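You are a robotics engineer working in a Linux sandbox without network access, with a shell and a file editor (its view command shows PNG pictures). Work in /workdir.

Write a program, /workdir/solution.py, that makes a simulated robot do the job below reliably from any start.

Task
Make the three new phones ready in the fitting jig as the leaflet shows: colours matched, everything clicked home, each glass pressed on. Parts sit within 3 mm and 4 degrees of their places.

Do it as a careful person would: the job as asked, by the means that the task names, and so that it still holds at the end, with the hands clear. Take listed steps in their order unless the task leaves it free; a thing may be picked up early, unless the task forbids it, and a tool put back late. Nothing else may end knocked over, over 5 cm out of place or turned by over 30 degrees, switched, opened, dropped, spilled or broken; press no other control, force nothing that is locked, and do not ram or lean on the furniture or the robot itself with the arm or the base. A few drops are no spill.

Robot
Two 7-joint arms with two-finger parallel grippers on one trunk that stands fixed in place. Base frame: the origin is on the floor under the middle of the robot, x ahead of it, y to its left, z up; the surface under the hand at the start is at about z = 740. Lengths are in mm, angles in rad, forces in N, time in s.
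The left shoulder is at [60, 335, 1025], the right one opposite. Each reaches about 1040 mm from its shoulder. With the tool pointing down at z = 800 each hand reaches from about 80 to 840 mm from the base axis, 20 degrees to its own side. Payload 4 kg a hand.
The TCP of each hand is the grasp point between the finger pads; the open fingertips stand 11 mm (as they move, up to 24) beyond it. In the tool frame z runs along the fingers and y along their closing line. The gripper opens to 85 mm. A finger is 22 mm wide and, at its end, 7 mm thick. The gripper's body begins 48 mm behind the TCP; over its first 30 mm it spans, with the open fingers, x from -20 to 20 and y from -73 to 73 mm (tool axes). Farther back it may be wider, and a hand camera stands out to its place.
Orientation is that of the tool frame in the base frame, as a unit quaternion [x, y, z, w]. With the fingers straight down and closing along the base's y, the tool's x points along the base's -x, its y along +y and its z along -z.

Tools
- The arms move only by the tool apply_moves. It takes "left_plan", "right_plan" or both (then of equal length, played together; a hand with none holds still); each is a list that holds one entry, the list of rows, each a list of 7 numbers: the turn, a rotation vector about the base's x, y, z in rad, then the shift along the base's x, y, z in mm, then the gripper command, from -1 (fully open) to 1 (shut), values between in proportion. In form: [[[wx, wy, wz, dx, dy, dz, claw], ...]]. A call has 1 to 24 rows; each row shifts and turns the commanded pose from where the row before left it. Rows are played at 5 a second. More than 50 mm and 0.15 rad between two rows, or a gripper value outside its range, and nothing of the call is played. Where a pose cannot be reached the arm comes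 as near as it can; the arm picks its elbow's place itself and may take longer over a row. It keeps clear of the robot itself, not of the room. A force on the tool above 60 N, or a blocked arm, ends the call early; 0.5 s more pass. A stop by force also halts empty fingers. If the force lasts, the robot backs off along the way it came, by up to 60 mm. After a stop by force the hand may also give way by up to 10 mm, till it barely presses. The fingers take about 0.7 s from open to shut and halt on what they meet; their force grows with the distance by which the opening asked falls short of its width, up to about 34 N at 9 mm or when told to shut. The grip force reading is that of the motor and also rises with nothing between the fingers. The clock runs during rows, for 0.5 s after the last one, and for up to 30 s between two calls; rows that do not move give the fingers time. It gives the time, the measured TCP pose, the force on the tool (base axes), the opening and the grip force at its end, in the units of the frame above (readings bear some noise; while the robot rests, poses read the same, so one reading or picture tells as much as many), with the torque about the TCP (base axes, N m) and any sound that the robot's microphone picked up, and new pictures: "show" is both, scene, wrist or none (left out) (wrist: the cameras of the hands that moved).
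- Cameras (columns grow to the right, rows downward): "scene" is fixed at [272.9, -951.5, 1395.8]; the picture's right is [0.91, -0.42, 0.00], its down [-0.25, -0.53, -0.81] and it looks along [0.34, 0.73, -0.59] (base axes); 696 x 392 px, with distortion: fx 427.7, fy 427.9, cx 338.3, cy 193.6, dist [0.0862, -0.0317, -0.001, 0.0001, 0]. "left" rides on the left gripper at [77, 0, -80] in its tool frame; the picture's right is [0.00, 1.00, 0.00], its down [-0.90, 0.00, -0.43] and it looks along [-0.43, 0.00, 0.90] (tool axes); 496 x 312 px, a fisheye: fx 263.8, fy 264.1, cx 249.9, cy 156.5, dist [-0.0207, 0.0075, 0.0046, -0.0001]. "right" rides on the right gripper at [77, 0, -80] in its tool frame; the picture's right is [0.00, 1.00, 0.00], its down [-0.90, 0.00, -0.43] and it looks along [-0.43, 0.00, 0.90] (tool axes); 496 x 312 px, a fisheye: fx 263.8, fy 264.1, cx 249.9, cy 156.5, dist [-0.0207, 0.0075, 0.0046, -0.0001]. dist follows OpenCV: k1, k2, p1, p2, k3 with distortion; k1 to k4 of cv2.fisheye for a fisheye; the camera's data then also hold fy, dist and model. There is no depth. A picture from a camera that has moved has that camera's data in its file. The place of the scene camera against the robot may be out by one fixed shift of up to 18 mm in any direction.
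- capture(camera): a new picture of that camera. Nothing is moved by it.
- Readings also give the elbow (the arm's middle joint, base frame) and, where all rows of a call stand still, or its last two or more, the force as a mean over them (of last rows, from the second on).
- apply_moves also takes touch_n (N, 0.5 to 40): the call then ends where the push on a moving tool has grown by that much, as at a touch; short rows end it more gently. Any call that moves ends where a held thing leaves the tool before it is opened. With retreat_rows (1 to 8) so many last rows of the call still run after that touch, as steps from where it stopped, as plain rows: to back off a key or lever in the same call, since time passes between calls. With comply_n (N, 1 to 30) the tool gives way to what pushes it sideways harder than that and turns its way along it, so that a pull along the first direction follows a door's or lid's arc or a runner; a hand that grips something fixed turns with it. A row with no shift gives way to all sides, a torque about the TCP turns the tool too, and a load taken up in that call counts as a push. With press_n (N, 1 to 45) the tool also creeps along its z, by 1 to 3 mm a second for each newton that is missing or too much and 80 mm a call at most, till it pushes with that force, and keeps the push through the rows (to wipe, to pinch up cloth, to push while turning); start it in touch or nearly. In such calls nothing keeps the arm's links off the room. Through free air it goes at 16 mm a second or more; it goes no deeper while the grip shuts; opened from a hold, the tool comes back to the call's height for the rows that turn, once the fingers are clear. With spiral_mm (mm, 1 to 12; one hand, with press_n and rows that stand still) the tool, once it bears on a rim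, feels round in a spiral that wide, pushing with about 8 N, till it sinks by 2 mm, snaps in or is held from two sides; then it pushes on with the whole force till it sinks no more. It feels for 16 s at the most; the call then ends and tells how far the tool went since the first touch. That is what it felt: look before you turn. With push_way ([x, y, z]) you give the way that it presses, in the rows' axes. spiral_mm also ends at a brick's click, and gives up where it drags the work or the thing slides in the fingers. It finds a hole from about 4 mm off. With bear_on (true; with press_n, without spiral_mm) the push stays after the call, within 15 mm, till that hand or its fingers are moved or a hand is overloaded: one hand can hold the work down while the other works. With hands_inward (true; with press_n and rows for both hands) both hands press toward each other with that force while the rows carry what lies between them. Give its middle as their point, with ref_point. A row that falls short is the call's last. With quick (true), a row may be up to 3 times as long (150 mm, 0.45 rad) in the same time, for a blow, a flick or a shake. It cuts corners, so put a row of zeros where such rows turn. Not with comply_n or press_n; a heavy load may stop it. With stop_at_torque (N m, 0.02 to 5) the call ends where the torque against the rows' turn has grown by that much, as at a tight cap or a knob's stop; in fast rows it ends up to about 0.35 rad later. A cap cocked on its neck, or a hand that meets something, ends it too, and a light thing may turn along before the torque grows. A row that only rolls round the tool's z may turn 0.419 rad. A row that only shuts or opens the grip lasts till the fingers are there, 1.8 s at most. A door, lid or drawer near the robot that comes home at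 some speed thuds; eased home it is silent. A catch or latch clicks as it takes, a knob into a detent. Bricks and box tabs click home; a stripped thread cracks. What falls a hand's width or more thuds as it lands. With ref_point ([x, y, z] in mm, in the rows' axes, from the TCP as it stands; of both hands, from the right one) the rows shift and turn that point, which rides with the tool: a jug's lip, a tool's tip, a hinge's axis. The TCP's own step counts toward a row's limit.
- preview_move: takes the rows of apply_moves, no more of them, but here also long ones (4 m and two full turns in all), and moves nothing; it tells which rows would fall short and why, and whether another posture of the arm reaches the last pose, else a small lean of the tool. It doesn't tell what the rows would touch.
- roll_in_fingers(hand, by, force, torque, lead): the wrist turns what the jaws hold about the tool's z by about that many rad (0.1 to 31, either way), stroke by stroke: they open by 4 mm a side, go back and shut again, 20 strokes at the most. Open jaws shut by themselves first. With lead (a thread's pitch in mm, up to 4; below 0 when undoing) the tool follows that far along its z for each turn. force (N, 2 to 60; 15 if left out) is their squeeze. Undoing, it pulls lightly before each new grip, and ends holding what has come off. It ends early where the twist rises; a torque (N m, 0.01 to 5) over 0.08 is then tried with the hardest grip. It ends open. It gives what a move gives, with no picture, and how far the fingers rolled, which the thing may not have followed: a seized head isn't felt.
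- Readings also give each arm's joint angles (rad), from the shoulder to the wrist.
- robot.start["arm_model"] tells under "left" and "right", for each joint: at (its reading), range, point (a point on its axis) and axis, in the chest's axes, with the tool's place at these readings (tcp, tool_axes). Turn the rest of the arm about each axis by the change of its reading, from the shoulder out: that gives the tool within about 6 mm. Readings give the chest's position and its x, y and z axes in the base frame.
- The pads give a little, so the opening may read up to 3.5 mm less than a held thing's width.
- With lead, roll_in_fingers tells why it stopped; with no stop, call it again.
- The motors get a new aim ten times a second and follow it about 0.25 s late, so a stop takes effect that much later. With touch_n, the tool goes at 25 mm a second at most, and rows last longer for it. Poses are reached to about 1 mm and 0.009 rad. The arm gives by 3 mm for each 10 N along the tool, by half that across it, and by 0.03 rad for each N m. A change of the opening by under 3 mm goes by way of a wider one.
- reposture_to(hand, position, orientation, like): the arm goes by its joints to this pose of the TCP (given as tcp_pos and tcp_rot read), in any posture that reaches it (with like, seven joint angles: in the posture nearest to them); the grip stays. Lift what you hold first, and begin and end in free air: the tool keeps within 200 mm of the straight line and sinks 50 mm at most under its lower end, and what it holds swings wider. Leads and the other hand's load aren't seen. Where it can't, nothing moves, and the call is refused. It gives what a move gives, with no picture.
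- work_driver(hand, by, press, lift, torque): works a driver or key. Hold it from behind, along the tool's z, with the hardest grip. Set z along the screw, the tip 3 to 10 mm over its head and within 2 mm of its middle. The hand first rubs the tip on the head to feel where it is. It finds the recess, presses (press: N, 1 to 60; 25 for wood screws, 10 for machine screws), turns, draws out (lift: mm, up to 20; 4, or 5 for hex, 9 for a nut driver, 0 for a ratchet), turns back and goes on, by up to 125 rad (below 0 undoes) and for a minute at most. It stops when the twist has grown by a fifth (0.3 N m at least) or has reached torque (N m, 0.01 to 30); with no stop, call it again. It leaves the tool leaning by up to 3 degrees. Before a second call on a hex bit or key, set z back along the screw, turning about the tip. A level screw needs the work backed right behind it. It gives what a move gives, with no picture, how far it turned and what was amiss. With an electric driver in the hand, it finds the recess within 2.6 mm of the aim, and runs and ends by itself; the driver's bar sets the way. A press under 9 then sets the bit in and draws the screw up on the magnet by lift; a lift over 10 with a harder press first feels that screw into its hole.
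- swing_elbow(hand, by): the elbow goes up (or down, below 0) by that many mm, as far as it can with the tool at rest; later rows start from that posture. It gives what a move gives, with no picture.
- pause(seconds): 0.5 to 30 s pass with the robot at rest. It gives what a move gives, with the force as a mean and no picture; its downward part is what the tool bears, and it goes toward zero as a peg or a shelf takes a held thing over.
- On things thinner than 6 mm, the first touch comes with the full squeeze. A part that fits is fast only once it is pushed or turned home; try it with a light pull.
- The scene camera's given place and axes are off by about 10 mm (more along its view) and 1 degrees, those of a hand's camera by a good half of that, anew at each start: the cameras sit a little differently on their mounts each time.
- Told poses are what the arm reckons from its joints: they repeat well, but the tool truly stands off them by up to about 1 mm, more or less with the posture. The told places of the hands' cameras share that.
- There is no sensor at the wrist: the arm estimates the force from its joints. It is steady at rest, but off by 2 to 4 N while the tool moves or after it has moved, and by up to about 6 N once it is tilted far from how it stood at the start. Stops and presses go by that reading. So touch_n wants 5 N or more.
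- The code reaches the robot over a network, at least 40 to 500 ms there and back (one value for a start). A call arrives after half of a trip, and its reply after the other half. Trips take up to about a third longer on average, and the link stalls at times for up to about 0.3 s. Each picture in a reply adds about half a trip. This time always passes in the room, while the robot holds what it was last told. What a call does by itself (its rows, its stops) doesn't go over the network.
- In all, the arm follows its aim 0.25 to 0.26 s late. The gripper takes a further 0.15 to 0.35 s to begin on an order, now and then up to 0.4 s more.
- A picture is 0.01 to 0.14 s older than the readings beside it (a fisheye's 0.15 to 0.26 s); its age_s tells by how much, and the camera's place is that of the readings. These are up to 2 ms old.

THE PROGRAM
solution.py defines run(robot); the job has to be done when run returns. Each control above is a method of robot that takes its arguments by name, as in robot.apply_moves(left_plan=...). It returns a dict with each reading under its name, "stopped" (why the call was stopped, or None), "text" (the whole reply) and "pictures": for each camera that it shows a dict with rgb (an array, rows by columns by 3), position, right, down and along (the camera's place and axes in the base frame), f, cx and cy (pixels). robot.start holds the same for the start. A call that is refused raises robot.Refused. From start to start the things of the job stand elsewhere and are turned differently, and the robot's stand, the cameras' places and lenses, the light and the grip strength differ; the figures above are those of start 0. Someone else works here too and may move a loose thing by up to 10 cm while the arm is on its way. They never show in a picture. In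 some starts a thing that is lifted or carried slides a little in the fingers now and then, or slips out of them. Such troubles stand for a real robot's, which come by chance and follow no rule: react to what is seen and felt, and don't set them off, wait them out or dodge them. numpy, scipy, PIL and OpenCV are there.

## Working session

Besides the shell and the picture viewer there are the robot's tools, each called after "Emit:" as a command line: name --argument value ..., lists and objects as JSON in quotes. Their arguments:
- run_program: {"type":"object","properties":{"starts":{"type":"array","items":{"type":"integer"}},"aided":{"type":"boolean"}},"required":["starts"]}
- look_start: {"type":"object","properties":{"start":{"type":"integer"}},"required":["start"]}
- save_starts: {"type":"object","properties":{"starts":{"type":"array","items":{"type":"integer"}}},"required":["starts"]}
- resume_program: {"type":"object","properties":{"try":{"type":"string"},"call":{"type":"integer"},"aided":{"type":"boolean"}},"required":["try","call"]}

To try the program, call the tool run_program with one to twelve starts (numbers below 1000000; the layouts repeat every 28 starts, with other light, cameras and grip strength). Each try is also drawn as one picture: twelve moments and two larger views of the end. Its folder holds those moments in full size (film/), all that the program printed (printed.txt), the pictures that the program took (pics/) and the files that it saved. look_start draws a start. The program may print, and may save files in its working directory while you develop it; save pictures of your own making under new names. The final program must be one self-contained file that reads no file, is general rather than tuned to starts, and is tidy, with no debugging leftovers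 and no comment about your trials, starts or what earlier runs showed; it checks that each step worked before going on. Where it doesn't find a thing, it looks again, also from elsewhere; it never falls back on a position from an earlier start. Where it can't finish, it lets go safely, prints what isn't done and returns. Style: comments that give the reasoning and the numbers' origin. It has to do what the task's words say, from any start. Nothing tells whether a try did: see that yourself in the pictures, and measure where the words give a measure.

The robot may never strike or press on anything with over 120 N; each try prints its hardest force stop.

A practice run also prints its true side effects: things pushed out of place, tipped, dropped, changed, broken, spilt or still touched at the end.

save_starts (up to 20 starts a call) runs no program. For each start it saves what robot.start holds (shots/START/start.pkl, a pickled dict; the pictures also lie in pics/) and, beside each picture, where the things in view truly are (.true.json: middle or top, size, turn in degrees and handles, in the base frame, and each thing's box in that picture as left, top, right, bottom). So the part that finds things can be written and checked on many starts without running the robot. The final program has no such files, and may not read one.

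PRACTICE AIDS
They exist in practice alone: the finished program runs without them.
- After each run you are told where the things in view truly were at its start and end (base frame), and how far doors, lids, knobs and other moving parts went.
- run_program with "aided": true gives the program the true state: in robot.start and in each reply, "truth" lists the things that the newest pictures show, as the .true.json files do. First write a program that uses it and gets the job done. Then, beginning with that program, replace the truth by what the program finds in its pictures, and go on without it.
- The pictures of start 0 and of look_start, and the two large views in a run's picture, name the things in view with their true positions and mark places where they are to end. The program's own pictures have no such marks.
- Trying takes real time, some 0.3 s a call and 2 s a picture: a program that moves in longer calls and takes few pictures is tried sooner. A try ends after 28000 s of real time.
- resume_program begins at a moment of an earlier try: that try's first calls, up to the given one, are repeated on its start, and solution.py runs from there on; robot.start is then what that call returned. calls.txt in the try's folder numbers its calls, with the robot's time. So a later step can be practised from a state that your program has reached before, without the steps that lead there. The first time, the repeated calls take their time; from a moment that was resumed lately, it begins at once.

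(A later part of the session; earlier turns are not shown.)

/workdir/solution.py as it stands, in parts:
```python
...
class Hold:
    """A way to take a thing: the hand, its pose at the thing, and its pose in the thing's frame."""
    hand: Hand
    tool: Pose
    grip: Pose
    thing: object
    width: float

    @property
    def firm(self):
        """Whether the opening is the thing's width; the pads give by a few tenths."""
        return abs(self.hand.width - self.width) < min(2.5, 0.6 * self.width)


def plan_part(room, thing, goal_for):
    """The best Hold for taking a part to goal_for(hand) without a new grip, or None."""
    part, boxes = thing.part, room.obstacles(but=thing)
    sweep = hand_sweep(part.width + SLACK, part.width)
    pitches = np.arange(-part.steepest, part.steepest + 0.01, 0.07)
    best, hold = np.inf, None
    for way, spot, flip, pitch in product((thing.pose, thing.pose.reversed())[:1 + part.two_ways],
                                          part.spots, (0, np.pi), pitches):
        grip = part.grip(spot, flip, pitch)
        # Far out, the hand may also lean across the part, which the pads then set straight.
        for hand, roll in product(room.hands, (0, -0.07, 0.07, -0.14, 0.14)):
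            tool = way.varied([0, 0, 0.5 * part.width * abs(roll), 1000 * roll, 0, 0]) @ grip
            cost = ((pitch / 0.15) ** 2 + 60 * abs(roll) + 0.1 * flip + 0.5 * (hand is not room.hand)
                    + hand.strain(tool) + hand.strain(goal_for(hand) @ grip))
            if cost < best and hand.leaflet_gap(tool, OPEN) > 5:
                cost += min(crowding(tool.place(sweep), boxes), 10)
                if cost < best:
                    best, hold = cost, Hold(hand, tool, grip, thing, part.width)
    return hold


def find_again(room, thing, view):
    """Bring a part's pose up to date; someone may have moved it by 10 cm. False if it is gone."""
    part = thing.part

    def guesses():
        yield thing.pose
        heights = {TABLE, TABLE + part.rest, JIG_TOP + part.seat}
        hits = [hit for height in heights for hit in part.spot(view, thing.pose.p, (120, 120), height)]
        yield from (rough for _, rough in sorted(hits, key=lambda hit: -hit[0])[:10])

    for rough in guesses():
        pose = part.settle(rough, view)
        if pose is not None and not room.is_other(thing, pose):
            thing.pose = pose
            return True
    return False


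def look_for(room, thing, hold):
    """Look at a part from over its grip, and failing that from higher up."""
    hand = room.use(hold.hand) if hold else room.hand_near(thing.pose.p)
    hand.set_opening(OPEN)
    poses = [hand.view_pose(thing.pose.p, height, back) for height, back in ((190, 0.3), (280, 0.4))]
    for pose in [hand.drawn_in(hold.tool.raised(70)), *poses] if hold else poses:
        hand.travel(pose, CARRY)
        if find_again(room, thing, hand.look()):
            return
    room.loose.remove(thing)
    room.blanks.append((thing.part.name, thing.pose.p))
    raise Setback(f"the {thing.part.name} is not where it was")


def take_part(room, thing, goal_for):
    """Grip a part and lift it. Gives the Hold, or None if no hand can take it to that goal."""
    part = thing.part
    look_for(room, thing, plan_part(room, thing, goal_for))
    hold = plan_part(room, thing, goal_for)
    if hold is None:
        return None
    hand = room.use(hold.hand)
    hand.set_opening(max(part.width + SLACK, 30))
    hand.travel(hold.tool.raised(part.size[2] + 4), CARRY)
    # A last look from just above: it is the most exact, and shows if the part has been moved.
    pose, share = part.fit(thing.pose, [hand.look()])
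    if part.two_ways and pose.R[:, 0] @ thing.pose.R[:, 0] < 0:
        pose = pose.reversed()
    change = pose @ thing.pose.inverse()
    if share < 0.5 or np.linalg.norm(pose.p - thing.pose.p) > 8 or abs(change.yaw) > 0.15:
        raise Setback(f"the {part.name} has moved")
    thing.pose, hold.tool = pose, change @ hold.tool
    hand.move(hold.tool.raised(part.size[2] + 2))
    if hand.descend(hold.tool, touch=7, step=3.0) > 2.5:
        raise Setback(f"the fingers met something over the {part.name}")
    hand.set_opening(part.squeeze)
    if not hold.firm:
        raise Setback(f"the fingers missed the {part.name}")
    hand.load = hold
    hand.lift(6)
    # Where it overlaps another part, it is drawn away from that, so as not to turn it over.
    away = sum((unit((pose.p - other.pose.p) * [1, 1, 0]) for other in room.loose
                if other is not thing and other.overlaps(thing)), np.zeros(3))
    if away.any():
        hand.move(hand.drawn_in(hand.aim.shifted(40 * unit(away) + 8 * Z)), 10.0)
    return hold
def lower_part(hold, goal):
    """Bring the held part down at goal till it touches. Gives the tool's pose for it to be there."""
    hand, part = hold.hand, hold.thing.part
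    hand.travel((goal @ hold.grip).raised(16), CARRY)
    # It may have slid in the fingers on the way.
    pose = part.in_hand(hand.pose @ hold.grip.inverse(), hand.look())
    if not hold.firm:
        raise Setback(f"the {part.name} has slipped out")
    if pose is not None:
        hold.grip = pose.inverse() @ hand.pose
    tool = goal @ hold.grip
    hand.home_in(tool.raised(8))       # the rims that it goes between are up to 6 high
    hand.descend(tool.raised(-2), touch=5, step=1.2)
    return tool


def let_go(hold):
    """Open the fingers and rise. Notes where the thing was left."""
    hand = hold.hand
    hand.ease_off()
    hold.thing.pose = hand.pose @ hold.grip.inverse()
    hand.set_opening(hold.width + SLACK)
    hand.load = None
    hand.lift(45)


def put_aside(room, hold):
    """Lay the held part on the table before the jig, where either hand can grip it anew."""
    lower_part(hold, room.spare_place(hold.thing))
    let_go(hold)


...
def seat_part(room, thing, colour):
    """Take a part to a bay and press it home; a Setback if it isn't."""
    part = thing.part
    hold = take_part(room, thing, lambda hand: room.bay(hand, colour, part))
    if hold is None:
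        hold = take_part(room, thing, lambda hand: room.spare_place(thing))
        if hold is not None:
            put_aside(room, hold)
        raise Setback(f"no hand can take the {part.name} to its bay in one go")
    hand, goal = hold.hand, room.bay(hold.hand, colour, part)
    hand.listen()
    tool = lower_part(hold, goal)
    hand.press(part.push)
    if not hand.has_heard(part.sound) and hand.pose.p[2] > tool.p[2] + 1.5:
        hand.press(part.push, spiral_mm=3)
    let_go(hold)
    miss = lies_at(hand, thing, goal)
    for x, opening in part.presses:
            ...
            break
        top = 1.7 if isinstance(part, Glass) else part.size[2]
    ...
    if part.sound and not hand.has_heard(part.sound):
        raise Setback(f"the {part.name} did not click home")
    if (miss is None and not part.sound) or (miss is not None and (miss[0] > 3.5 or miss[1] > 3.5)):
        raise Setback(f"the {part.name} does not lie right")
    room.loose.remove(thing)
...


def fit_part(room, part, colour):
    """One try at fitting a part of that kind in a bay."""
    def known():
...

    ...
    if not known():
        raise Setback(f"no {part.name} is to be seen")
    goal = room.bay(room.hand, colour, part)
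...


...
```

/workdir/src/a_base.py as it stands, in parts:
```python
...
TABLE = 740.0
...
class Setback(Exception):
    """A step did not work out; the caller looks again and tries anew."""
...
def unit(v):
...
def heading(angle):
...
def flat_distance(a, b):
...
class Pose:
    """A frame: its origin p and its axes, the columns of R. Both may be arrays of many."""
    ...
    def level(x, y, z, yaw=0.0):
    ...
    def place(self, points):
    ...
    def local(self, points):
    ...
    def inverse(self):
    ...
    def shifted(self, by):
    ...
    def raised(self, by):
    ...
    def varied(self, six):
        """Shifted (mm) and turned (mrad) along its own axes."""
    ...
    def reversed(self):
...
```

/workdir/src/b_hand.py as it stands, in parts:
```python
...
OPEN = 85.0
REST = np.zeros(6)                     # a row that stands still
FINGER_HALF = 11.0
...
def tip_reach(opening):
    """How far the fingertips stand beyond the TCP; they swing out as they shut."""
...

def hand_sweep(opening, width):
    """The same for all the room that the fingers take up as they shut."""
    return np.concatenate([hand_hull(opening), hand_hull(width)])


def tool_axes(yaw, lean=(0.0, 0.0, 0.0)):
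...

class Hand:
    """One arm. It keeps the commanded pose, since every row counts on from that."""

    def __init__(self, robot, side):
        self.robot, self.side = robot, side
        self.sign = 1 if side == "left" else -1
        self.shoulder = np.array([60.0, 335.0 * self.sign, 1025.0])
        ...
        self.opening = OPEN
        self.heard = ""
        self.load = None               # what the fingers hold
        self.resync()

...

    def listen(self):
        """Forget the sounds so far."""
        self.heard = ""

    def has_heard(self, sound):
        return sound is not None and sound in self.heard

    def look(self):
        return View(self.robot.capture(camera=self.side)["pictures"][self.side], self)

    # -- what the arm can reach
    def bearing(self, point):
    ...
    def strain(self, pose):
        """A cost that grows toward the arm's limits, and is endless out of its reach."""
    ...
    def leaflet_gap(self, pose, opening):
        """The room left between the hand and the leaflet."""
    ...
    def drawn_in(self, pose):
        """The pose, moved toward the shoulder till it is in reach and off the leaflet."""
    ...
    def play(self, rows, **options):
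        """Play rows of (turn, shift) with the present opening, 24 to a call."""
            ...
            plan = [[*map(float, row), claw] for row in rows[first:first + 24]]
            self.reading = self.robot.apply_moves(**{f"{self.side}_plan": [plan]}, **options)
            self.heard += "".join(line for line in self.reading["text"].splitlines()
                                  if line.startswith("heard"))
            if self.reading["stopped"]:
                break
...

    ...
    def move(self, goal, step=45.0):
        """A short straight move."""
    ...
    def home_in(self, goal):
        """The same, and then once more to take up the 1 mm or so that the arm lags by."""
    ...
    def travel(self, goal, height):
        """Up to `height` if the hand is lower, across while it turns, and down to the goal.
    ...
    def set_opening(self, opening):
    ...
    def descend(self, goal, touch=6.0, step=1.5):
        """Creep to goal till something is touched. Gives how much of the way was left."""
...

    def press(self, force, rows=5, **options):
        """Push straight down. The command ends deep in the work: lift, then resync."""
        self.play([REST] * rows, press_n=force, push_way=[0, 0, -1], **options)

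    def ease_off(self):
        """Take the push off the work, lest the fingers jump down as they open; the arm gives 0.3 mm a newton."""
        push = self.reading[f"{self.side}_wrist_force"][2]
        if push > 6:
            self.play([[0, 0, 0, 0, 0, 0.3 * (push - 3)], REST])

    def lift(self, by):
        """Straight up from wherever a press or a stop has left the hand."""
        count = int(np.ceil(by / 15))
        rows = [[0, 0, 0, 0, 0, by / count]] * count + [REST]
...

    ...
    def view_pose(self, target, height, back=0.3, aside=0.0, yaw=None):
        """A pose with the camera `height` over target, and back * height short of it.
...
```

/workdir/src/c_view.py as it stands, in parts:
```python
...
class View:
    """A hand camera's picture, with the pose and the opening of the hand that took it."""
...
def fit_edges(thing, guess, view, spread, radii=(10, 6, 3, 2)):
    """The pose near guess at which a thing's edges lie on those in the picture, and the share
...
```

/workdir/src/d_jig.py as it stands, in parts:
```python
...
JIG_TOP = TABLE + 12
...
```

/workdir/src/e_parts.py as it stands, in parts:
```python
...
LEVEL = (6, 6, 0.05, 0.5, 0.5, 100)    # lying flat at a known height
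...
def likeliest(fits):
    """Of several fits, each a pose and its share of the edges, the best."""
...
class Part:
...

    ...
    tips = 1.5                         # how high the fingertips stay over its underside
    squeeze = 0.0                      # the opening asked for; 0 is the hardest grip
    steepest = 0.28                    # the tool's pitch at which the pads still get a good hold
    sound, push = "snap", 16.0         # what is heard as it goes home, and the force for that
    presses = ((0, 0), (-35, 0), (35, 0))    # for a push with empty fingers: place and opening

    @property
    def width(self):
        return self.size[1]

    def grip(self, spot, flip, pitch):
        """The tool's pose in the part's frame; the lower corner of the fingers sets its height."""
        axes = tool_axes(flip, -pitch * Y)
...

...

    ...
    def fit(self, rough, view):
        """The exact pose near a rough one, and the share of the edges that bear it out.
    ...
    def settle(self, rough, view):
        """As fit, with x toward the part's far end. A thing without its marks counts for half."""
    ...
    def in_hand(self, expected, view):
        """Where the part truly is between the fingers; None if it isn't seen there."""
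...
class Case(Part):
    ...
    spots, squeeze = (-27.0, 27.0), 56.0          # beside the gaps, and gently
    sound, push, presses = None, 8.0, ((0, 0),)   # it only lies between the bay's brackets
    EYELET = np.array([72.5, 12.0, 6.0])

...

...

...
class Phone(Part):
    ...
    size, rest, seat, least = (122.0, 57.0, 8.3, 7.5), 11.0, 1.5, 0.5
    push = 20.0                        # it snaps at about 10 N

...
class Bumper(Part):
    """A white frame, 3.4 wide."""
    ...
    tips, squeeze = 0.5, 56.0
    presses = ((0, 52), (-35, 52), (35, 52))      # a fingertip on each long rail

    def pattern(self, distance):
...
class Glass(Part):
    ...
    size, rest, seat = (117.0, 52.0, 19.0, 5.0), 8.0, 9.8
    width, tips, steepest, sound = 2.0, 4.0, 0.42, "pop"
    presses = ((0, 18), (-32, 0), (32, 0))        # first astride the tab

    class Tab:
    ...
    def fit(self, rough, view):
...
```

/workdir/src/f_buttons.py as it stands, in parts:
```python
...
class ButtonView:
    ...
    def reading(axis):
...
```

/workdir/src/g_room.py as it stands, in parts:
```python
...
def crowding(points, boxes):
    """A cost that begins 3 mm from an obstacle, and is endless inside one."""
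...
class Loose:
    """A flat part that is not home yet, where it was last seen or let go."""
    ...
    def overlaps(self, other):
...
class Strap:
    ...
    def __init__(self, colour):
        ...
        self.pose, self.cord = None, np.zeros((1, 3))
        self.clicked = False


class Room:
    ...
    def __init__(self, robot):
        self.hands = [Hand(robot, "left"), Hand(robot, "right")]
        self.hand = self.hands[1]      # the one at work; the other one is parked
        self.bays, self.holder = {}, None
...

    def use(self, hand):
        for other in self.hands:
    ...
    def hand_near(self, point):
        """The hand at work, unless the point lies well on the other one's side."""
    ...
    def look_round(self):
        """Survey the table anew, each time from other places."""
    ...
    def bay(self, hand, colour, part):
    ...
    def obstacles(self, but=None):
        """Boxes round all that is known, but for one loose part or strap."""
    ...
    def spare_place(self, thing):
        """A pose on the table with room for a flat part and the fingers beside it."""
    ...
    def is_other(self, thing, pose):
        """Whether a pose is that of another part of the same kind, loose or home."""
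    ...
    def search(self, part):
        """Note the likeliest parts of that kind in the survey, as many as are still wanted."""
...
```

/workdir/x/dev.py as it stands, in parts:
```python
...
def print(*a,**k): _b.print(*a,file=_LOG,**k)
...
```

```bash
cd /workdir; ls -la pics | head -30; ls runs/003_start0 runs/003_start0/pics runs/004_start0/pics | head -80; cat runs/020_start35/log.txt | cut -c1-220 | head -90
```

```text
total 8
drwxr-xr-x 2 agent agent 4096 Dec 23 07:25 .
drwxr-xr-x 9 agent agent 4096 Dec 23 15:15 ..
runs/003_start0:
calls.txt
film
film.png
leaf0.pkl
leaf0.png
leaf1.pkl
leaf1.png
leaf2.pkl
leaf2.png
leaf3.pkl
leaf3.png
leaf4.pkl
leaf4.png
leaf5.pkl
leaf5.png
leaf6.pkl
leaf6.png
pics
printed.txt
solution.py

runs/003_start0/pics:
000_left.json
000_left.png
000_right.json
000_right.png
000_scene.json
000_scene.png
003_right.json
003_right.png
006_right.json
006_right.png
008_right.json
008_right.png
010_right.json
010_right.png
013_right.json
013_right.png
015_right.json
015_right.png
018_right.json
018_right.png

runs/004_start0/pics:
000_left.json
000_left.png
000_right.json
000_right.png
000_scene.json
000_scene.png
003_right.json
003_right.png
006_right.json
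006_right.png
008_right.json
008_right.png
011_right.json
011_right.png
013_right.json
013_right.png
015_right.json
015_right.png
018_right.json
018_right.png
020_right.json
020_right.png
023_right.json
023_right.png
026_right.json
026_right.png
028_right.json
028_right.png
031_right.json
031_right.png
033_right.json
033_right.png
036_right.json
036_right.png
038_right.json
      truth p0 glass [573, -65, 839] y90 t0 z[830.0, 849.0] | case [580, -65, 755] y-90 t0 z[752.0, 759.0] | bumper [573, -65, 762] y-90 t0 z[759.0, 764.0] | phone [573, -65, 758] y-90 t0 z[754.0, 762.0]
   p0 in hand [ 0.3 -0.5 -1.7] [-0.2  7.7  5.4] | true-est [ 0.1  0.5 -0.2] yaw 180 tilt 0
bumper [573.5 -66.6 759. ] y-0.0 t0.0 0.842391304347826 nominal [572.2 -65.7 761.8] y0.0 t0.0
      >> r t 321.9 [572.7 -66.1 791.4] ['TOUCH']
touch [-0.3 -0.   0. ]
      truth p1 glass [573, -65, 771] y90 t0 z[762.0, 781.0] | case [580, -65, 755] y-90 t0 z[752.0, 759.0] | bumper [573, -65, 762] y-90 t0 z[759.0, 764.0] | phone [573, -65, 758] y-90 t0 z[754.0, 762.0]
      >> r t 330.4 [573.6 -65.9 787.2] ['TOUCH']
   press right 12 k0.16 {} dist 580 F out -3.3 side -0.4 z 13.1 (before [-1.1 -0.5  1.8]) moved out 0.1 side 0.2 z -0.5 
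      after unload [-1.  -0.8  3. ]
      truth p2 glass [573, -65, 771] y90 t0 z[762.0, 781.0] | case [580, -65, 755] y-90 t0 z[752.0, 759.0] | bumper [573, -65, 762] y-90 t0 z[759.0, 764.0] | phone [573, -65, 758] y-90 t0 z[754.0, 762.0]
   tug 12 0.0:0.6 1.2:0.3 2.2:-0.4 3.5:-0.9 4.2:-0.8
      truth p3 glass [573, -67, 776] y90 t0 z[766.0, 785.0] | case [580, -65, 755] y-90 t0 z[752.0, 759.0] | bumper [573, -65, 762] y-90 t0 z[759.0, 764.0] | phone [573, -65, 758] y-90 t0 z[754.0, 762.0]
      >> r t 351.2 [573.5 -67.  789.7] ['TOUCH']
      >> r t 359.0 [573.4 -66.1 787.3] ['TOUCH']
   press right 25 k0.16 {} dist 580 F out -2.5 side 1.2 z 22.1 (before [-0.8  0.9  2.7]) moved out 0.9 side 0.3 z -3.5 
      after unload [-1.   0.7  4.5]
      >> r t 365.9 [571.9 -66.4 792.9] ['stopped in row 2 (right hand): the held thing left the tool; the commanded pose is now the measured one']
      truth p4 glass [572, -66, 771] y90 t0 z[762.0, 781.0] | case [579, -65, 755] y-90 t0 z[752.0, 759.0] | bumper [572, -65, 762] y-90 t0 z[759.0, 764.0] | phone [572, -65, 758] y-90 t0 z[754.0, 762.0]
   tug 25 0.9:-0.9 0.9:-1.0 1.9:-1.2 2.9:-1.6 3.8:-1.6 4.8:-1.8
      truth p5 glass [573, -66, 777] y90 t0 z[767.0, 786.0] | case [579, -65, 755] y-90 t0 z[752.0, 759.0] | bumper [572, -65, 762] y-90 t0 z[759.0, 764.0] | phone [572, -65, 758] y-90 t0 z[754.0, 762.0]
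      >> r t 382.7 [573.2 -66.4 789.9] ['TOUCH']
      >> r t 390.7 [574.1 -65.9 787.1] ['TOUCH']
   press right 40 k0.16 {} dist 581 F out -8.7 side 0.7 z 43.8 (before [-1.  -0.1  2.5]) moved out 0.3 side 0.1 z -0.4 
      >> r t 396.0 [573.9 -65.1 787.2] ['stopped in row 3 (right hand): the held thing left the tool; the commanded pose is now the measured one']
      after unload [-1.7  0.7  2.4]
      truth p6 glass [573, -66, 771] y90 t0 z[762.0, 781.0] | case [580, -65, 755] y-90 t0 z[752.0, 759.0] | bumper [573, -65, 762] y-90 t0 z[759.0, 764.0] | phone [573, -65, 758] y-91 t0 z[754.0, 762.0]
   tug 40 0.0:0.6 0.8:-0.7 2.1:-1.2 2.9:-1.5 4.0:-1.6 3.9:-1.6 5.1:-1.2
      truth p7 glass [572, -66, 777] y90 t0 z[767.0, 786.0] | case [580, -65, 755] y-90 t0 z[752.0, 759.0] | bumper [572, -65, 762] y-90 t0 z[759.0, 764.0] | phone [572, -65, 758] y-90 t0 z[754.0, 762.0]
      >> r t 421.4 [536.3 -66.1 787.2] ['TOUCH']
   press right 25 k0.16 {} dist 547 F out -3.4 side -1.3 z 26.2 (before [-1.6 -0.1  2.8]) moved out 0.2 side -0.3 z -1.4 
      after unload [-1.3  0.2  5. ]
      >> r t 427.6 [536.  -66.4 794.7] ['stopped in row 2 (right hand): the held thing left the tool; the commanded pose is now the measured one']
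      truth p8 glass [572, -64, 771] y90 t0 z[762.0, 781.0] | case [580, -65, 755] y-90 t0 z[752.0, 759.0] | bumper [573, -65, 762] y-90 t0 z[759.0, 764.0] | phone [573, -65, 758] y-90 t0 z[754.0, 762.0]
      >> r t 436.7 [611.6 -66.4 787.3] ['TOUCH']
   press right 25 k0.16 {} dist 614 F out -7.1 side 0.0 z 27.1 (before [-1.   0.8  2.5]) moved out 0.2 side 0.4 z -0.6 
      after unload [-0.7  0.2  5.6]
      >> r t 443.0 [611.5 -66.7 794.1] ['stopped in row 2 (right hand): the held thing left the tool; the commanded pose is now the measured one']
      truth p9 glass [571, -64, 771] y90 t0 z[762.0, 781.0] | case [580, -65, 755] y-90 t0 z[752.0, 759.0] | bumper [572, -65, 762] y-90 t0 z[759.0, 764.0] | phone [572, -65, 758] y-90 t0 z[754.0, 762.0]
   tug 25 1.2:-0.6 1.0:-0.6 2.0:-1.3 3.0:-1.5 4.0:-1.5 5.1:-1.7
      truth p10 glass [572, -66, 777] y90 t0 z[767.0, 786.0] | case [579, -65, 755] y-90 t0 z[752.0, 759.0] | bumper [572, -65, 762] y-90 t0 z[759.0, 764.0] | phone [572, -65, 758] y-90 t0 z[754.0, 762.0]
      >> r t 459.7 [573.8 -66.7 789.8] ['TOUCH']
      >> r t 468.8 [494.9 -65.4 776.7] ['TOUCH']
   press right 20 k0 {} dist 512 F out -6.7 side 0.4 z 21.0 (before [-1.1  0.3  2.2]) moved out 0.1 side 0.0 z -0.1 
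      after unload [-1.1  0.4  0. ]
      >> r t 476.6 [495.4 -65.4 776.7] ['TOUCH']
   press right 20 k0.15 {} dist 512 F out -4.3 side 0.3 z 20.2 (before [-0.8  0.4  2.6]) moved out 0.1 side 0.0 z -0.1 
      after unload [0.  0.3 0. ]
      >> r t 484.5 [495.3 -66.3 776.5] ['TOUCH']
   press right 20 k0.3 {} dist 511 F out -1.6 side -0.7 z 21.9 (before [-1.6 -0.3  2.3]) moved out -0.1 side -0.0 z 0.0 
      after unload [-1.2  0.   1.5]
      >> r t 492.3 [495.3 -65.5 776.7] ['TOUCH']
   press right 20 k0 {'comply_n': 2} dist 512 F out -1.6 side 0.3 z 20.2 (before [-0.1  0.3  2. ]) moved out -0.3 side 0.2 z 0.0 
      after unload [-0.8  0.2 -0.4]
   press right 20 k0 {} dist 670 F out -7.4 side 0.7 z 19.4 (before [-1.8  0.2  6.5]) moved out 0.0 side 0.0 z 0.0 
      after unload [-1.4  0.8  4.4]
   press right 20 k0.15 {} dist 671 F out -5.0 side 0.3 z 21.0 (before [-0.8 -0.2  6.5]) moved out -0.1 side 0.0 z -0.1 
      after unload [-0.2  0.2  4.8]
      >> r t 519.1 [649.1 -15.5 777.1] ['TOUCH']
   press right 20 k0.3 {} dist 670 F out -2.5 side 1.2 z 22.1 (before [-1.4  0.1  3.1]) moved out -0.1 side 0.0 z -0.1 
      after unload [-1.1  0.   7.6]
      >> r t 527.1 [649.2 -15.7 776.7] ['TOUCH']
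   press right 20 k0 {'comply_n': 2} dist 670 F out -0.8 side 0.7 z 19.0 (before [-1.3 -0.1  3.2]) moved out -0.1 side 0.3 z 0.0 
      after unload [0.8 1.2 3.9]
      >> r t 538.8 [ 649.3 -210.6  776.8] ['TOUCH']
   press right 20 k0 {} dist 603 F out -7.7 side -0.4 z 20.0 (before [-1.1  0.   3.4]) moved out 0.2 side 0.2 z -0.1 
      after unload [-0.6 -0.2  2.5]
      >> r t 546.6 [ 649.3 -210.6  776.6] ['TOUCH']
   press right 20 k0.15 {} dist 602 F out -5.4 side -1.3 z 21.2 (before [-1.5 -1.   2.6]) moved out 0.1 side 0.3 z -0.1 
      after unload [-2.2 -0.8  5.4]
      >> r t 554.3 [ 649.5 -210.7  776.5] ['TOUCH']
   press right 20 k0.3 {} dist 602 F out -2.3 side -0.4 z 21.2 (before [-2.4 -0.6  3.3]) moved out -0.0 side 0.3 z 0.0 
      after unload [-1.4  0.1  5.9]
      >> r t 562.2 [ 649.7 -211.1  776.8] ['TOUCH']
   press right 20 k0 {'comply_n': 2} dist 603 F out -1.5 side 0.5 z 20.2 (before [-0.9  0.7  2. ]) moved out -0.0 side 0.9 z -0.1 
      after unload [1.  1.7 2.8]
   press left 20 k0 {} dist 592 F out -7.1 side 1.7 z 20.8 (before [0.6 1.4 4.6]) moved out 0.0 side 0.0 z 0.0 
      after unload [ 0.9 -0.3  2.8]
      >> l t 588.8 [495.2 -65.  775.9] ['TOUCH']
   press left 20 k0.15 {} dist 591 F out -5.1 side 0.4 z 21.0 (before [0.1 0.2 1.1]) moved out 0.0 side 0.0 z -0.1 
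      after unload [-0.5  0.1  3.7]
      >> l t 596.6 [496.  -65.1 775.9] ['TOUCH']
   press left 20 k0.3 {} dist 591 F out -2.0 side -0.3 z 22.6 (before [-1.1 -0.7  0.1]) moved out -0.3 side -0.1 z -0.1 
      after unload [ 2.3 -0.9  6. ]
      >> l t 604.7 [495.5 -65.  776. ] ['TOUCH']
   press left 20 k0 {'comply_n': 2} dist 592 F out -2.0 side 0.2 z 18.9 (before [0.9 0.4 0.6]) moved out 0.5 side -0.1 z -0.1 
      after unload [ 2.4 -1.7  2.7]
skip
   press left 20 k0 {} dist 642 F out -6.2 side -0.6 z 20.1 (before [ 0.9 -1.5  2.5]) moved out 0.0 side -0.1 z 0.0 
      after unload [0.1 0.4 3.9]
   press left 20 k0.15 {} dist 642 F out -4.2 side 1.4 z 21.1 (before [-0.1  1.3  4.7]) moved out -0.0 side 0.1 z 0.0 
```

```bash
cd /workdir; python3 - <<'E'
import cv2,numpy as np
ims=[cv2.imread(f'runs/003_start0/leaf{k}.png') for k in range(7)]
print([i.shape for i in ims])
ims=[cv2.resize(i,None,fx=1100/max(i.shape[1],1)/2,fy=1100/max(i.shape[1],1)/2) for i in ims]
h=max(i.shape[0] for i in ims); w=max(i.shape[1] for i in ims)
M=np.zeros((h*3,w*3,3),np.uint8)
for k,i in enumerate(ims): M[k//3*h:k//3*h+i.shape[0],k%3*w:k%3*w+i.shape[1]]=i
cv2.imwrite('v/m.png',M)
E
```

```text
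[(312, 496, 3), (312, 496, 3), (312, 496, 3), (312, 496, 3), (312, 496, 3), (312, 496, 3), (312, 496, 3)]
```

View /workdir/v/m.png

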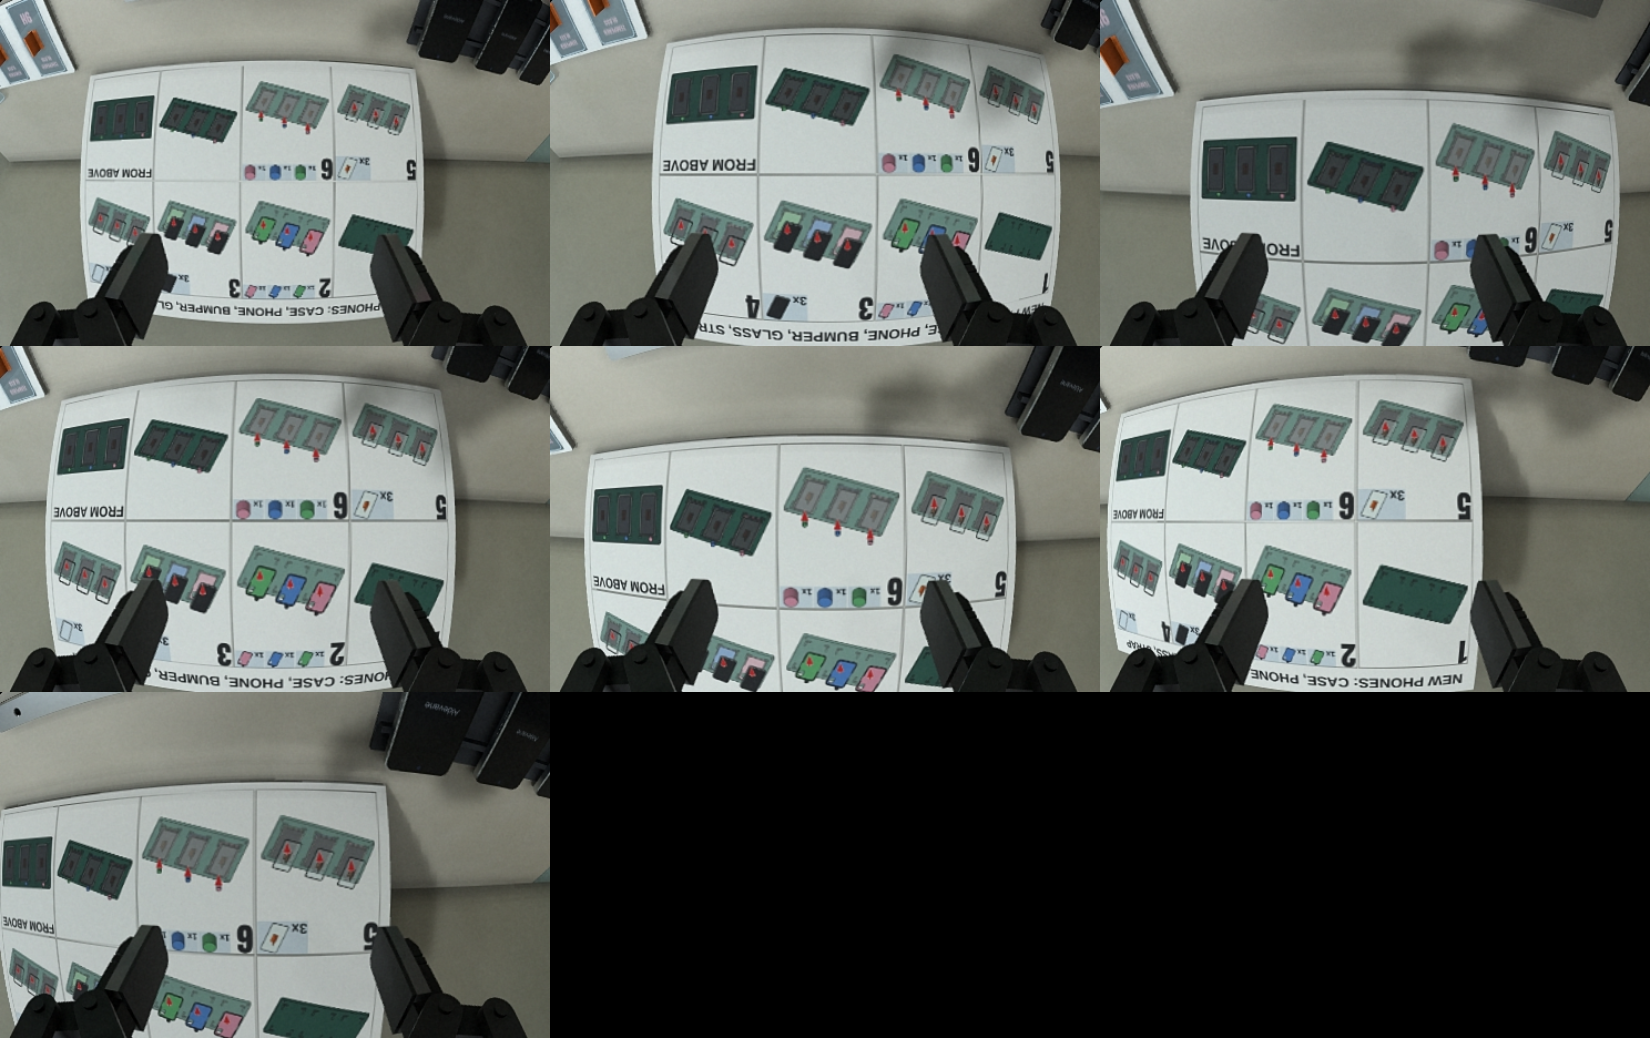

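```bash
cd /workdir; cp -r src /tmp/src_ctx5; python3 - <<'E'
import re
def sub(f,a,b,n=1):
    s=open(f).read(); assert s.count(a)>=1,(f,a); assert n!=1 or s.count(a)==1,(f,a,s.count(a)); open(f,'w').write(s.replace(a,b))
f='src/b_hand.py'
sub(f,'''def hand_sweep(opening, width):''','''@cache
def hand_sweep(opening, width):''')
sub(f,'''class Hand:
    """One arm. It keeps the commanded pose, since every row counts on from that."""

    def __init__(self, robot, side):
        self.robot, self.side = robot, side
''','''class Ear:
    """Counts the joints that are made: a part snaps as it goes home, and pops if it comes off."""

    def __init__(self):
        self.joints = 0

    def note(self, reply):
        heard = "".join(line for line in reply["text"].splitlines() if line.startswith("heard"))
        self.joints += heard.count("snap") - heard.count("pop")
        return reply


class Hand:
    """One arm. It keeps the commanded pose, since every row counts on from that."""

    def __init__(self, robot, side, ear):
        self.robot, self.side, self.ear = robot, side, ear
''')
sub(f,'''        self.heard = ""
        self.load = None ''','''        self.load = None ''')
sub(f,'''    def listen(self):
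        """Forget the sounds so far."""
        self.heard = ""

    def has_heard(self, sound):
        return sound is not None and sound in self.heard

    def look(self):
        return View(self.robot.capture(camera=self.side)["pictures"][self.side], self)
''','''    def look(self):
        return View(self.ear.note(self.robot.capture(camera=self.side))["pictures"][self.side], self)
''')
sub(f,'''            self.reading = self.robot.apply_moves(**{f"{self.side}_plan": [plan]}, **options)
            self.heard += "".join(line for line in self.reading["text"].splitlines()
                                  if line.startswith("heard"))
''','''            self.reading = self.ear.note(self.robot.apply_moves(**{f"{self.side}_plan": [plan]}, **options))
''')
s=open(f).read(); a=s.index('    def press(self'); b=s.index('    def lift(self')
s=s[:a]+'''    def press(self, force, rows=5, **options):
        """Push down, then take the push off, lest the fingers jump as they open. Lift next.

        Pressing straight down, the arm also pushes outward with a third of the force, so it is
        aimed inward by as much. It gives by 0.6 mm a newton.
        """
        way = unit(-Z - heading(self.bearing(self.pose.p)) / 3)
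        self.play([REST] * rows, press_n=force, push_way=way.tolist(), **options)
        push = self.reading[f"{self.side}_wrist_force"][2]
        if push > 6:
            self.play([[0, 0, 0, *(-0.6 * (push - 3) * way / 3)]] * 3 + [REST])

'''+s[b:]
open(f,'w').write(s)

f='src/e_parts.py'
sub(f,'''    squeeze = 0.0                      # the opening asked for; 0 is the hardest grip
    steepest = 0.28                    # the tool's pitch at which the pads still get a good hold
    sound, push = "snap", 16.0         # what is heard as it goes home, and the force for that
    presses = ((0, 0), (-35, 0), (35, 0))    # for a push with empty fingers: place and opening
''','''    slacks = (14.0, 7.0)               # how much wider than it they come down: as a rule, and at least
    squeeze = 0.0                      # the opening asked for; 0 is the hardest grip
    steepest = 0.28                    # the tool's pitch at which the pads still get a good hold
    rolls = (0.0,)                     # leaning across a low part, the upper finger would miss it
    hover = 16.0                       # how high over its goal it is looked at in the fingers
    snaps, push = True, 16.0           # whether it clicks home, and the force to press it with
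    astride = 0.0                      # the opening of the empty fingers as they push on it
''')
sub(f,'''    sound, push, presses = None, 8.0, ((0, 0),)   # it only lies between the bay's brackets
''','''    snaps, push = False, 8.0                      # it only lies between the bay's brackets
''')
sub(f,'''    push = 20.0                        # it snaps at about 10 N''','''    push = 22.0                        # it snaps at about 10 N; the reading may be 5 too high''')
sub(f,'''    presses = ((0, 52), (-35, 52), (35, 52))      # a fingertip on each long rail
''','''    astride = 52.0                     # a fingertip on each long rail
''')
sub(f,'''    width, tips, steepest, sound = 2.0, 4.0, 0.42, "pop"
    presses = ((0, 18), (-32, 0), (32, 0))        # first astride the tab
''','''    width, tips, steepest, slacks = 2.0, 4.0, 0.42, (28.0,)
    rolls = (0.0, -0.08, 0.08, -0.16, 0.16, -0.24, 0.24)    # the pads set the fin straight
    hover = 65.0                       # any lower, its border and the bumper's rim run together
    snaps, push, astride = False, 25.0, 24.0      # a fingertip each side of the tab's plate
''')

f='src/g_room.py'
sub(f,'''        self.clicked = False
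''','''        self.moves = 0                 # how often it has been picked up
''')
sub(f,'''        self.hands = [Hand(robot, "left"), Hand(robot, "right")]
''','''        self.ear = Ear()
        self.joints = 0                # those of the ear's count that earlier steps have made
        self.hands = [Hand(robot, side, self.ear) for side in ("left", "right")]
''')
sub(f,'''    def use(self, hand):''','''    @property
    def clicked(self):
        """Whether the present step has made its joint."""
        return self.ear.joints > self.joints

    def use(self, hand):''')
E
cat > src/h_flat.py <<'E'


# ---------------------------------------------------------------- fitting the flat parts

CARRY = TABLE + 85                     # TCP height at which a part clears a tab that stands in the jig


@dataclass
class Hold:
    """A way to take a thing: the hand, its pose at the thing, and its pose in the thing's frame."""
    hand: Hand
    tool: Pose
    grip: Pose
    thing: object
    width: float
    opening: float                     # of the fingers as they come down, and as they let go

    @property
    def firm(self):
        """Whether the opening is the thing's width; the pads give by a few tenths."""
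        return abs(self.hand.width - self.width) < min(2.5, 0.6 * self.width)


def plan_part(room, thing, goal_for):
    """The best Hold for taking a part to goal_for(hand) without a new grip, or None."""
    part, boxes = thing.part, room.obstacles(but=thing)
    pitches = np.arange(-part.steepest, part.steepest + 0.01, 0.07)
    best, hold = np.inf, None
    for way, spot, flip, pitch in product((thing.pose, thing.pose.reversed())[:1 + part.two_ways],
                                          part.spots, (0, np.pi), pitches):
        grip = part.grip(spot, flip, pitch)
        for hand, roll, (tight, slack) in product(room.hands, part.rolls, enumerate(part.slacks)):
            tool = way.varied([0, 0, 0.5 * part.size[1] * abs(roll), 1000 * roll, 0, 0]) @ grip
            cost = ((pitch / 0.15) ** 2 + 30 * abs(roll) + 0.1 * flip + 1.5 * tight + 0.5 * (hand is not room.hand)
                    + hand.strain(tool) + hand.strain(goal_for(hand) @ grip))
            if cost < best and hand.leaflet_gap(tool, OPEN) > 5:
                cost += min(crowding(tool.place(hand_sweep(part.width + slack, part.width)), boxes), 10)
                if cost < best:
                    best, hold = cost, Hold(hand, tool, grip, thing, part.width, part.width + slack)
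    return hold


def find_again(room, thing, view):
    """Bring a part's pose up to date; someone may have moved it by 10 cm. False if it is gone."""
    part = thing.part
    fits = [part.settle(thing.pose, view)]
    if fits[0][1] < 0.75 or room.is_other(thing, fits[0][0]):
        hits = [hit for height in {TABLE, TABLE + part.rest, JIG_TOP + part.seat}
                for hit in part.spot(view, thing.pose.p, (120, 120), height)]
        fits += [part.settle(rough, view) for _, rough in sorted(hits, key=lambda hit: -hit[0])[:10]]
    fits = [(pose, share) for pose, share in fits if share > 0.5 and not room.is_other(thing, pose)]
    if fits:
        thing.pose = likeliest(fits)[0]
    return bool(fits)


def look_for(room, thing, hold):
    """Look at a part from over its grip, and failing that from higher up."""
    hand = room.use(hold.hand) if hold else room.hand_near(thing.pose.p)
    hand.set_opening(OPEN)
    poses = [hand.view_pose(thing.pose.p, height, back) for height, back in ((190, 0.3), (280, 0.4))]
    for pose in [hand.drawn_in(hold.tool.raised(70)), *poses] if hold else poses:
        hand.travel(pose, CARRY)
        if find_again(room, thing, hand.look()):
            return
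    room.loose.remove(thing)
    room.blanks.append((thing.part.name, thing.pose.p))
    raise Setback(f"the {thing.part.name} is not where it was")


def take_part(room, thing, goal_for):
    """Grip a part and lift it. Gives the Hold, or None if no hand can take it to that goal."""
    part = thing.part
    look_for(room, thing, plan_part(room, thing, goal_for))
    hold = plan_part(room, thing, goal_for)
    if hold is None:
        return None
    hand = room.use(hold.hand)
    hand.set_opening(hold.opening)
    hand.travel(hold.tool.raised(part.size[2] + 4), CARRY)
    # A last look from just above: it is the most exact, and shows if the part has been moved.
    pose, share = part.fit(thing.pose, hand.look())
    if part.two_ways and pose.R[:, 0] @ thing.pose.R[:, 0] < 0:
        pose = pose.reversed()
    change = pose @ thing.pose.inverse()
    if share < 0.5 or np.linalg.norm(pose.p - thing.pose.p) > 8 or abs(change.yaw) > 0.15:
        raise Setback(f"the {part.name} has moved")
    thing.pose, hold.tool = pose, change @ hold.tool
    hand.move(hold.tool.raised(part.size[2] + 2))
    if hand.descend(hold.tool, touch=7, step=3.0) > 2.5:
        raise Setback(f"the fingers met something over the {part.name}")
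    hand.set_opening(part.squeeze)
    if not hold.firm:
        raise Setback(f"the fingers missed the {part.name}")
    hand.load = hold
    hand.lift(6)
    # Where it overlaps another part, it is drawn away from that, so as not to turn it over.
    away = sum((unit((pose.p - other.pose.p) * [1, 1, 0]) for other in room.loose
                if other is not thing and other.overlaps(thing)), np.zeros(3))
    if away.any():
        hand.move(hand.drawn_in(hand.aim.shifted(40 * unit(away) + 8 * Z)), 10.0)
    return hold


def carry_part(hold, goal):
    """Bring the held part over its goal, and see how far it has slid in the fingers. Gives the picture."""
    hand, part = hold.hand, hold.thing.part
    hand.travel(hand.drawn_in((goal @ hold.grip).raised(part.hover)), CARRY)
    if not hold.firm:
        raise Setback(f"the {part.name} has slipped out")
    view = hand.look()
    pose = part.in_hand(hand.pose @ hold.grip.inverse(), view)
    if pose is not None:
        hold.grip = pose.inverse() @ hand.pose
    return view


def lower_part(hold, goal):
    """Bring the held part down at its goal till it touches. Gives the tool's pose for it to be home."""
    tool = goal @ hold.grip
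    hold.hand.home_in(tool.raised(8))  # the rims that it goes between are up to 6 high
    hold.hand.descend(tool.raised(-3), touch=5, step=1.2)
    return tool


def let_go(hold):
    """Open the fingers and rise. Notes where the thing was left."""
    hand = hold.hand
    hold.thing.pose = hand.pose @ hold.grip.inverse()
    hand.set_opening(hold.opening)
    hand.load = None
    hand.lift(45)


def put_aside(room, hold):
    """Lay the held part on the table before the jig, where either hand can grip it anew."""
    goal = room.spare_place(hold.thing)
    carry_part(hold, goal)
    lower_part(hold, goal)
    let_go(hold)


def misfit(thing, goal, view):
    """How far the ends of a part that was let go are off its goal, in the worst of the three
    directions; endless if it isn't to be seen there."""
    pose, share = thing.part.fit(goal, view)
    if share < 0.5:
        return np.inf
    thing.pose = pose
    ends = np.array([-X, X]) * thing.part.size[0] / 2
    return abs(goal.local(pose.place(ends * np.sign(pose.R[:, 0] @ goal.R[:, 0]))) - ends).max()


def push_on(room, point_for, opening, force, rows=5):
    """Push down on point_for(hand) with the tips of the empty fingers, as upright as may be."""
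    def choice(hand, flip, lean):
        axes = tool_axes(hand.jig.yaw + flip, -lean * Y)
        tool = Pose(point_for(hand) + FINGER_HALF * np.sin(lean) * Z - tip_reach(opening) * axes[:, 2], axes)
        return (lean / 0.15) ** 2 + 0.1 * flip + (hand is not room.hand) + hand.strain(tool), hand, tool

    _, hand, tool = min((choice(*way) for way in product(room.hands, (0, np.pi), np.arange(0, 0.5, 0.04))),
                        key=lambda found: found[0])
    room.use(hand).set_opening(opening)
    hand.travel(tool.raised(6), CARRY)
    hand.move(tool.raised(6))
    hand.descend(tool.raised(-2))
    hand.press(force, rows)
    hand.lift(45)


def push_part(room, part, colour, along=0.0):
    """Push on a part that lies in its bay."""
    push_on(room, lambda hand: room.bay(hand, colour, part).place([along, 0, part.size[2]]), part.astride, part.push)


def click_part(room, hold, colour):
    """Press a case, a phone or a bumper home."""
    hand, thing, part = hold.hand, hold.thing, hold.thing.part
    goal = room.bay(hand, colour, part)
    carry_part(hold, goal)
    tool = lower_part(hold, goal)
    if not room.clicked:
        hand.press(part.push)
    if not room.clicked and hand.pose.p[2] > tool.p[2] + 2.2:    # it stands on a rim
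        hand.press(part.push, spiral_mm=3)
    let_go(hold)
    miss = misfit(thing, goal, hand.look())
    for along in (0, -35, 35):
        if part.snaps and not room.clicked and miss < 4.5:
            push_part(room, part, colour, along)
    if part.snaps and not room.clicked:
        raise Setback(f"the {part.name} did not click home")
    # The pictures are out by up to 3.5 in the bay; a part on top of its brackets is 5 too high.
    if miss > 4.5 and not (part.snaps and miss == np.inf):
        raise Setback(f"the {part.name} does not lie right")


def inside_bumper(room, view, colour):
    """The place for a glass, by the bumper in a picture; the case has some play in its bay."""
    goal = room.bay(view.hand, colour, Glass)
    bumper, share = fit_edges(Bumper(), room.bay(view.hand, colour, Bumper), view, LEVEL)
    return Pose.level(*bumper.p[:2], goal.p[2], bumper.yaw) if share > 0.5 and flat_distance(bumper.p, goal.p) < 4 else goal


def lay_glass(room, hold, colour):
    """Lay a glass into its bumper, where it has 1.6 to spare all round, and press it on.

    It is pressed only once it is seen to lie inside: on the rim it would prise the bumper off.
    """
    thing, glass = hold.thing, hold.thing.part

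    def check(limit):
        view = room.hand.look()
        if misfit(thing, inside_bumper(room, view, colour), view) > limit:
            raise Setback("the glass does not lie inside its bumper")

    view = carry_part(hold, room.bay(hold.hand, colour, glass))
    lower_part(hold, inside_bumper(room, view, colour))
    let_go(hold)
    check(1.8)
    push_on(room, lambda hand: room.bay(hand, colour, glass).place(0.7 * Z), glass.astride, glass.push, rows=15)
    check(2.6)


def seat_part(room, thing, colour):
    """Take a part to a bay and press it home; a Setback if it isn't."""
    part = thing.part
    hold = take_part(room, thing, lambda hand: room.bay(hand, colour, part))
    if hold is None:
        hold = take_part(room, thing, lambda hand: room.spare_place(thing))
        if hold is not None:
            put_aside(room, hold)
        raise Setback(f"no hand can take the {part.name} to its bay in one go")
    (lay_glass if isinstance(part, Glass) else click_part)(room, hold, colour)
    room.loose.remove(thing)
    room.seated[colour].append(part)


def fit_part(room, part, colour):
    """One try at fitting a part of that kind in a bay."""
    def known():
        return [thing for thing in room.loose if thing.part.name == part.name]

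    if not known():
        room.look_round()
        room.search(part)
    if not known():
        raise Setback(f"no {part.name} is to be seen")
    goal = room.bay(room.hand, colour, part)
    # First one that lies in the bay's way; of two that overlap, the one that lies askew is on top.
    seat_part(room, max(known(), key=lambda thing: (
        thing.overlaps(Loose(part, goal)),
        any(thing.overlaps(other) for other in known() if other is not thing) * abs(np.sin(thing.pose.yaw - goal.yaw)),
        -flat_distance(thing.pose.p, goal.p))), colour)
E
cat t11.py; cat t14.py | head -30; cat x/mkbtn.py
```

```text
exec(open('x/load.py').read())
for d in RUNS[int(sys.argv[1])::2]:
    H,V=load(d); room=room_of(H,V)
    for part in [Case(c) for c in COLOURS]+[Phone(),Bumper(),Glass()]: room.search(part)
    room.note_straps(); out=[]
    t0=time.time()
    for th in room.loose:
        if not th.part.two_ways and abs(th.pose.yaw)>1.57: th.pose=th.pose.reversed()
        r=[]
        for c in ([th.part.feature] if 'case' in th.part.name else COLOURS):
            h=plan_part(room,th,lambda hand:room.bay(hand,c,th.part))
            r.append('--' if h is None else h.hand.side[0]+'%d'%np.degrees(angle_between(h.grip.R[:,2],-Z))+('r' if abs(h.tool.R[2,1]-th.pose.R[2,1])>0.05 else ''))
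        out.append(th.part.name[-5:][0]+':'+','.join(r)+('*' if any(th.overlaps(o) for o in room.loose if o is not th) else ''))
    print(d[-2:],H['left'].jig.p[:2].round(),' '.join(out),'%.1fs'%(time.time()-t0))
    for i,v in enumerate(V):
        if isinstance(v.tag,tuple) and v.tag[0]=='button' and v.tag[2]==0:
            c=np.array(v.tag[1]); W=[V[i],V[i+1],V[i+2] if V[i+2].chart('pink',c[None]-10*X)[1][0] else V[i+3]]
            col=max(COLOURS,key=lambda k:sum(w.chart(k,c[None]+[0,0,2])[0][0] for w in V[i:i+4]))
            P,s=find_button(W,col,c,75,[t.pose.place(Case.EYELET-3*Z) for t in room.loose if t.part.feature==col]); room.straps[col].pose=P
            t0=time.time(); plan=plan_button(room,col,lambda hand:in_holder(room,hand,col)); how='hole'
            if plan is None: how='table'; sp=room.free_spot(np.array([440,0,740.]),50,50,room.straps[col]); plan=plan_button(room,col,lambda hand:on_table(sp))
            lean=lambda p:np.degrees(angle_between(p.R[:,2],-Z))
            print('    ',col,'%.2f'%s,P.p.round(),'e%.0f'%flat_distance(P.p,c),'tilt %.0f'%np.degrees(P.tilt),hole_is_free(room,col),how,plan and '%s pick %.0f put %.0f tilt %.0f strap %.0f'%(plan[0].hand.side,lean(plan[0].tool),lean(plan[1]@plan[0].grip),np.degrees(plan[1].tilt),np.degrees(plan[1].yaw)),'%.0fs'%(time.time()-t0))
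exec(open('x/load.py').read())
B=pickle.load(open('x/btn.pkl','rb')); cache_={}; ims=[]; bad=0
np.set_printoptions(precision=2)
def bpts(P):
    a=np.arange(24)*np.pi/12; r=np.stack([np.cos(a),np.sin(a),0*a],1)*7
    return [(P.place(r[::2]+7*Z),(0,255,255)),(P.place([[0,0,-13]]),(255,255,255)),(P.place([[9,0,-3],[12,0,-3]]),(0,0,0))]
for b in B:
    if b['d'] not in cache_: cache_={b['d']:load(b['d'])[1]}
    W=[cache_[b['d']][k] for k in b['idx']]; t=b['t']; a=b['R'][:,2]
    if 60<t['tilt']<120: a=a*(-1 if (np.array(t['centre'])-b['p'])@a>0 else 1)
    else: a=a*np.sign(a[2])*(1 if t['tilt']<90 else -1)
    DBG.clear(); P=button_frame([ButtonView(w,b['col']) for w in W],b['p'],a); ok=P.R[:,2]@a>0; bad+=not ok
    D=np.array(DBG); m=D[0]-D[1]
    sy=np.degrees(wrap(P.yaw-np.radians(t['yaw']+90)))
    if not ok or t['tilt']>60 or m[0]<0.15 or (t['tilt']<20 and abs(sy)>25):
        print(b['d'][-11:],b['idx'][0],b['col'],t['tilt'],'ok' if ok else 'BAD','pin',D[:,0],'cord',D[:,1],'strap %.0f'%sy)
        ims.append(crop(W[0],b['p'],30,2.3,bpts(P),text=f"{b['d'][-2:]}/{b['idx'][0]}"))
print(bad,len(B)); tile(ims,10)
# collects button view triples with truth and the fitted cylinder -> x/btn.pkl
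exec(open('x/load.py').read())
out=[]
for d in sum((sorted(glob.glob(p)) for p in sys.argv[2:]),[]):
    H,V=load(d); i=0; last=None
    while i<len(V):
        v=V[i]
        if isinstance(v.tag,tuple) and v.tag[0]=='button' and v.tag[2]==0:
            c=np.array(v.tag[1]); idx=[i,i+1,i+2 if V[i+2].chart('pink',c[None]-10*X)[1][0] else i+3]; i+=3
        elif 'views_round' in v.by and i+2<len(V): idx=[i,i+1,i+2]; c=V[i+2].camera.p*[1,1,0]+[7,0,750]; i+=3
        else: i+=1; continue
        W=[V[k] for k in idx]; ts=[t for t in W[2].truth if t['name']=='strap button' and flat_distance(t['centre'],c)<45]
        for t in ts:
            c=np.array(t['centre'],float)
            if (d,tuple(c))==last: continue
            last=(d,tuple(c))
            col=max(COLOURS,key=lambda k:sum(w.chart(k,c[None]+[0,0,1])[0][0] for w in W))
            P,s=find_button(W,col,c,12)
            if P is not None: out.append(dict(d=d,idx=idx,t=t,col=col,p=P.p,R=P.R,s=s))
pickle.dump(out,open(sys.argv[1],'wb')); print(len(out))
```

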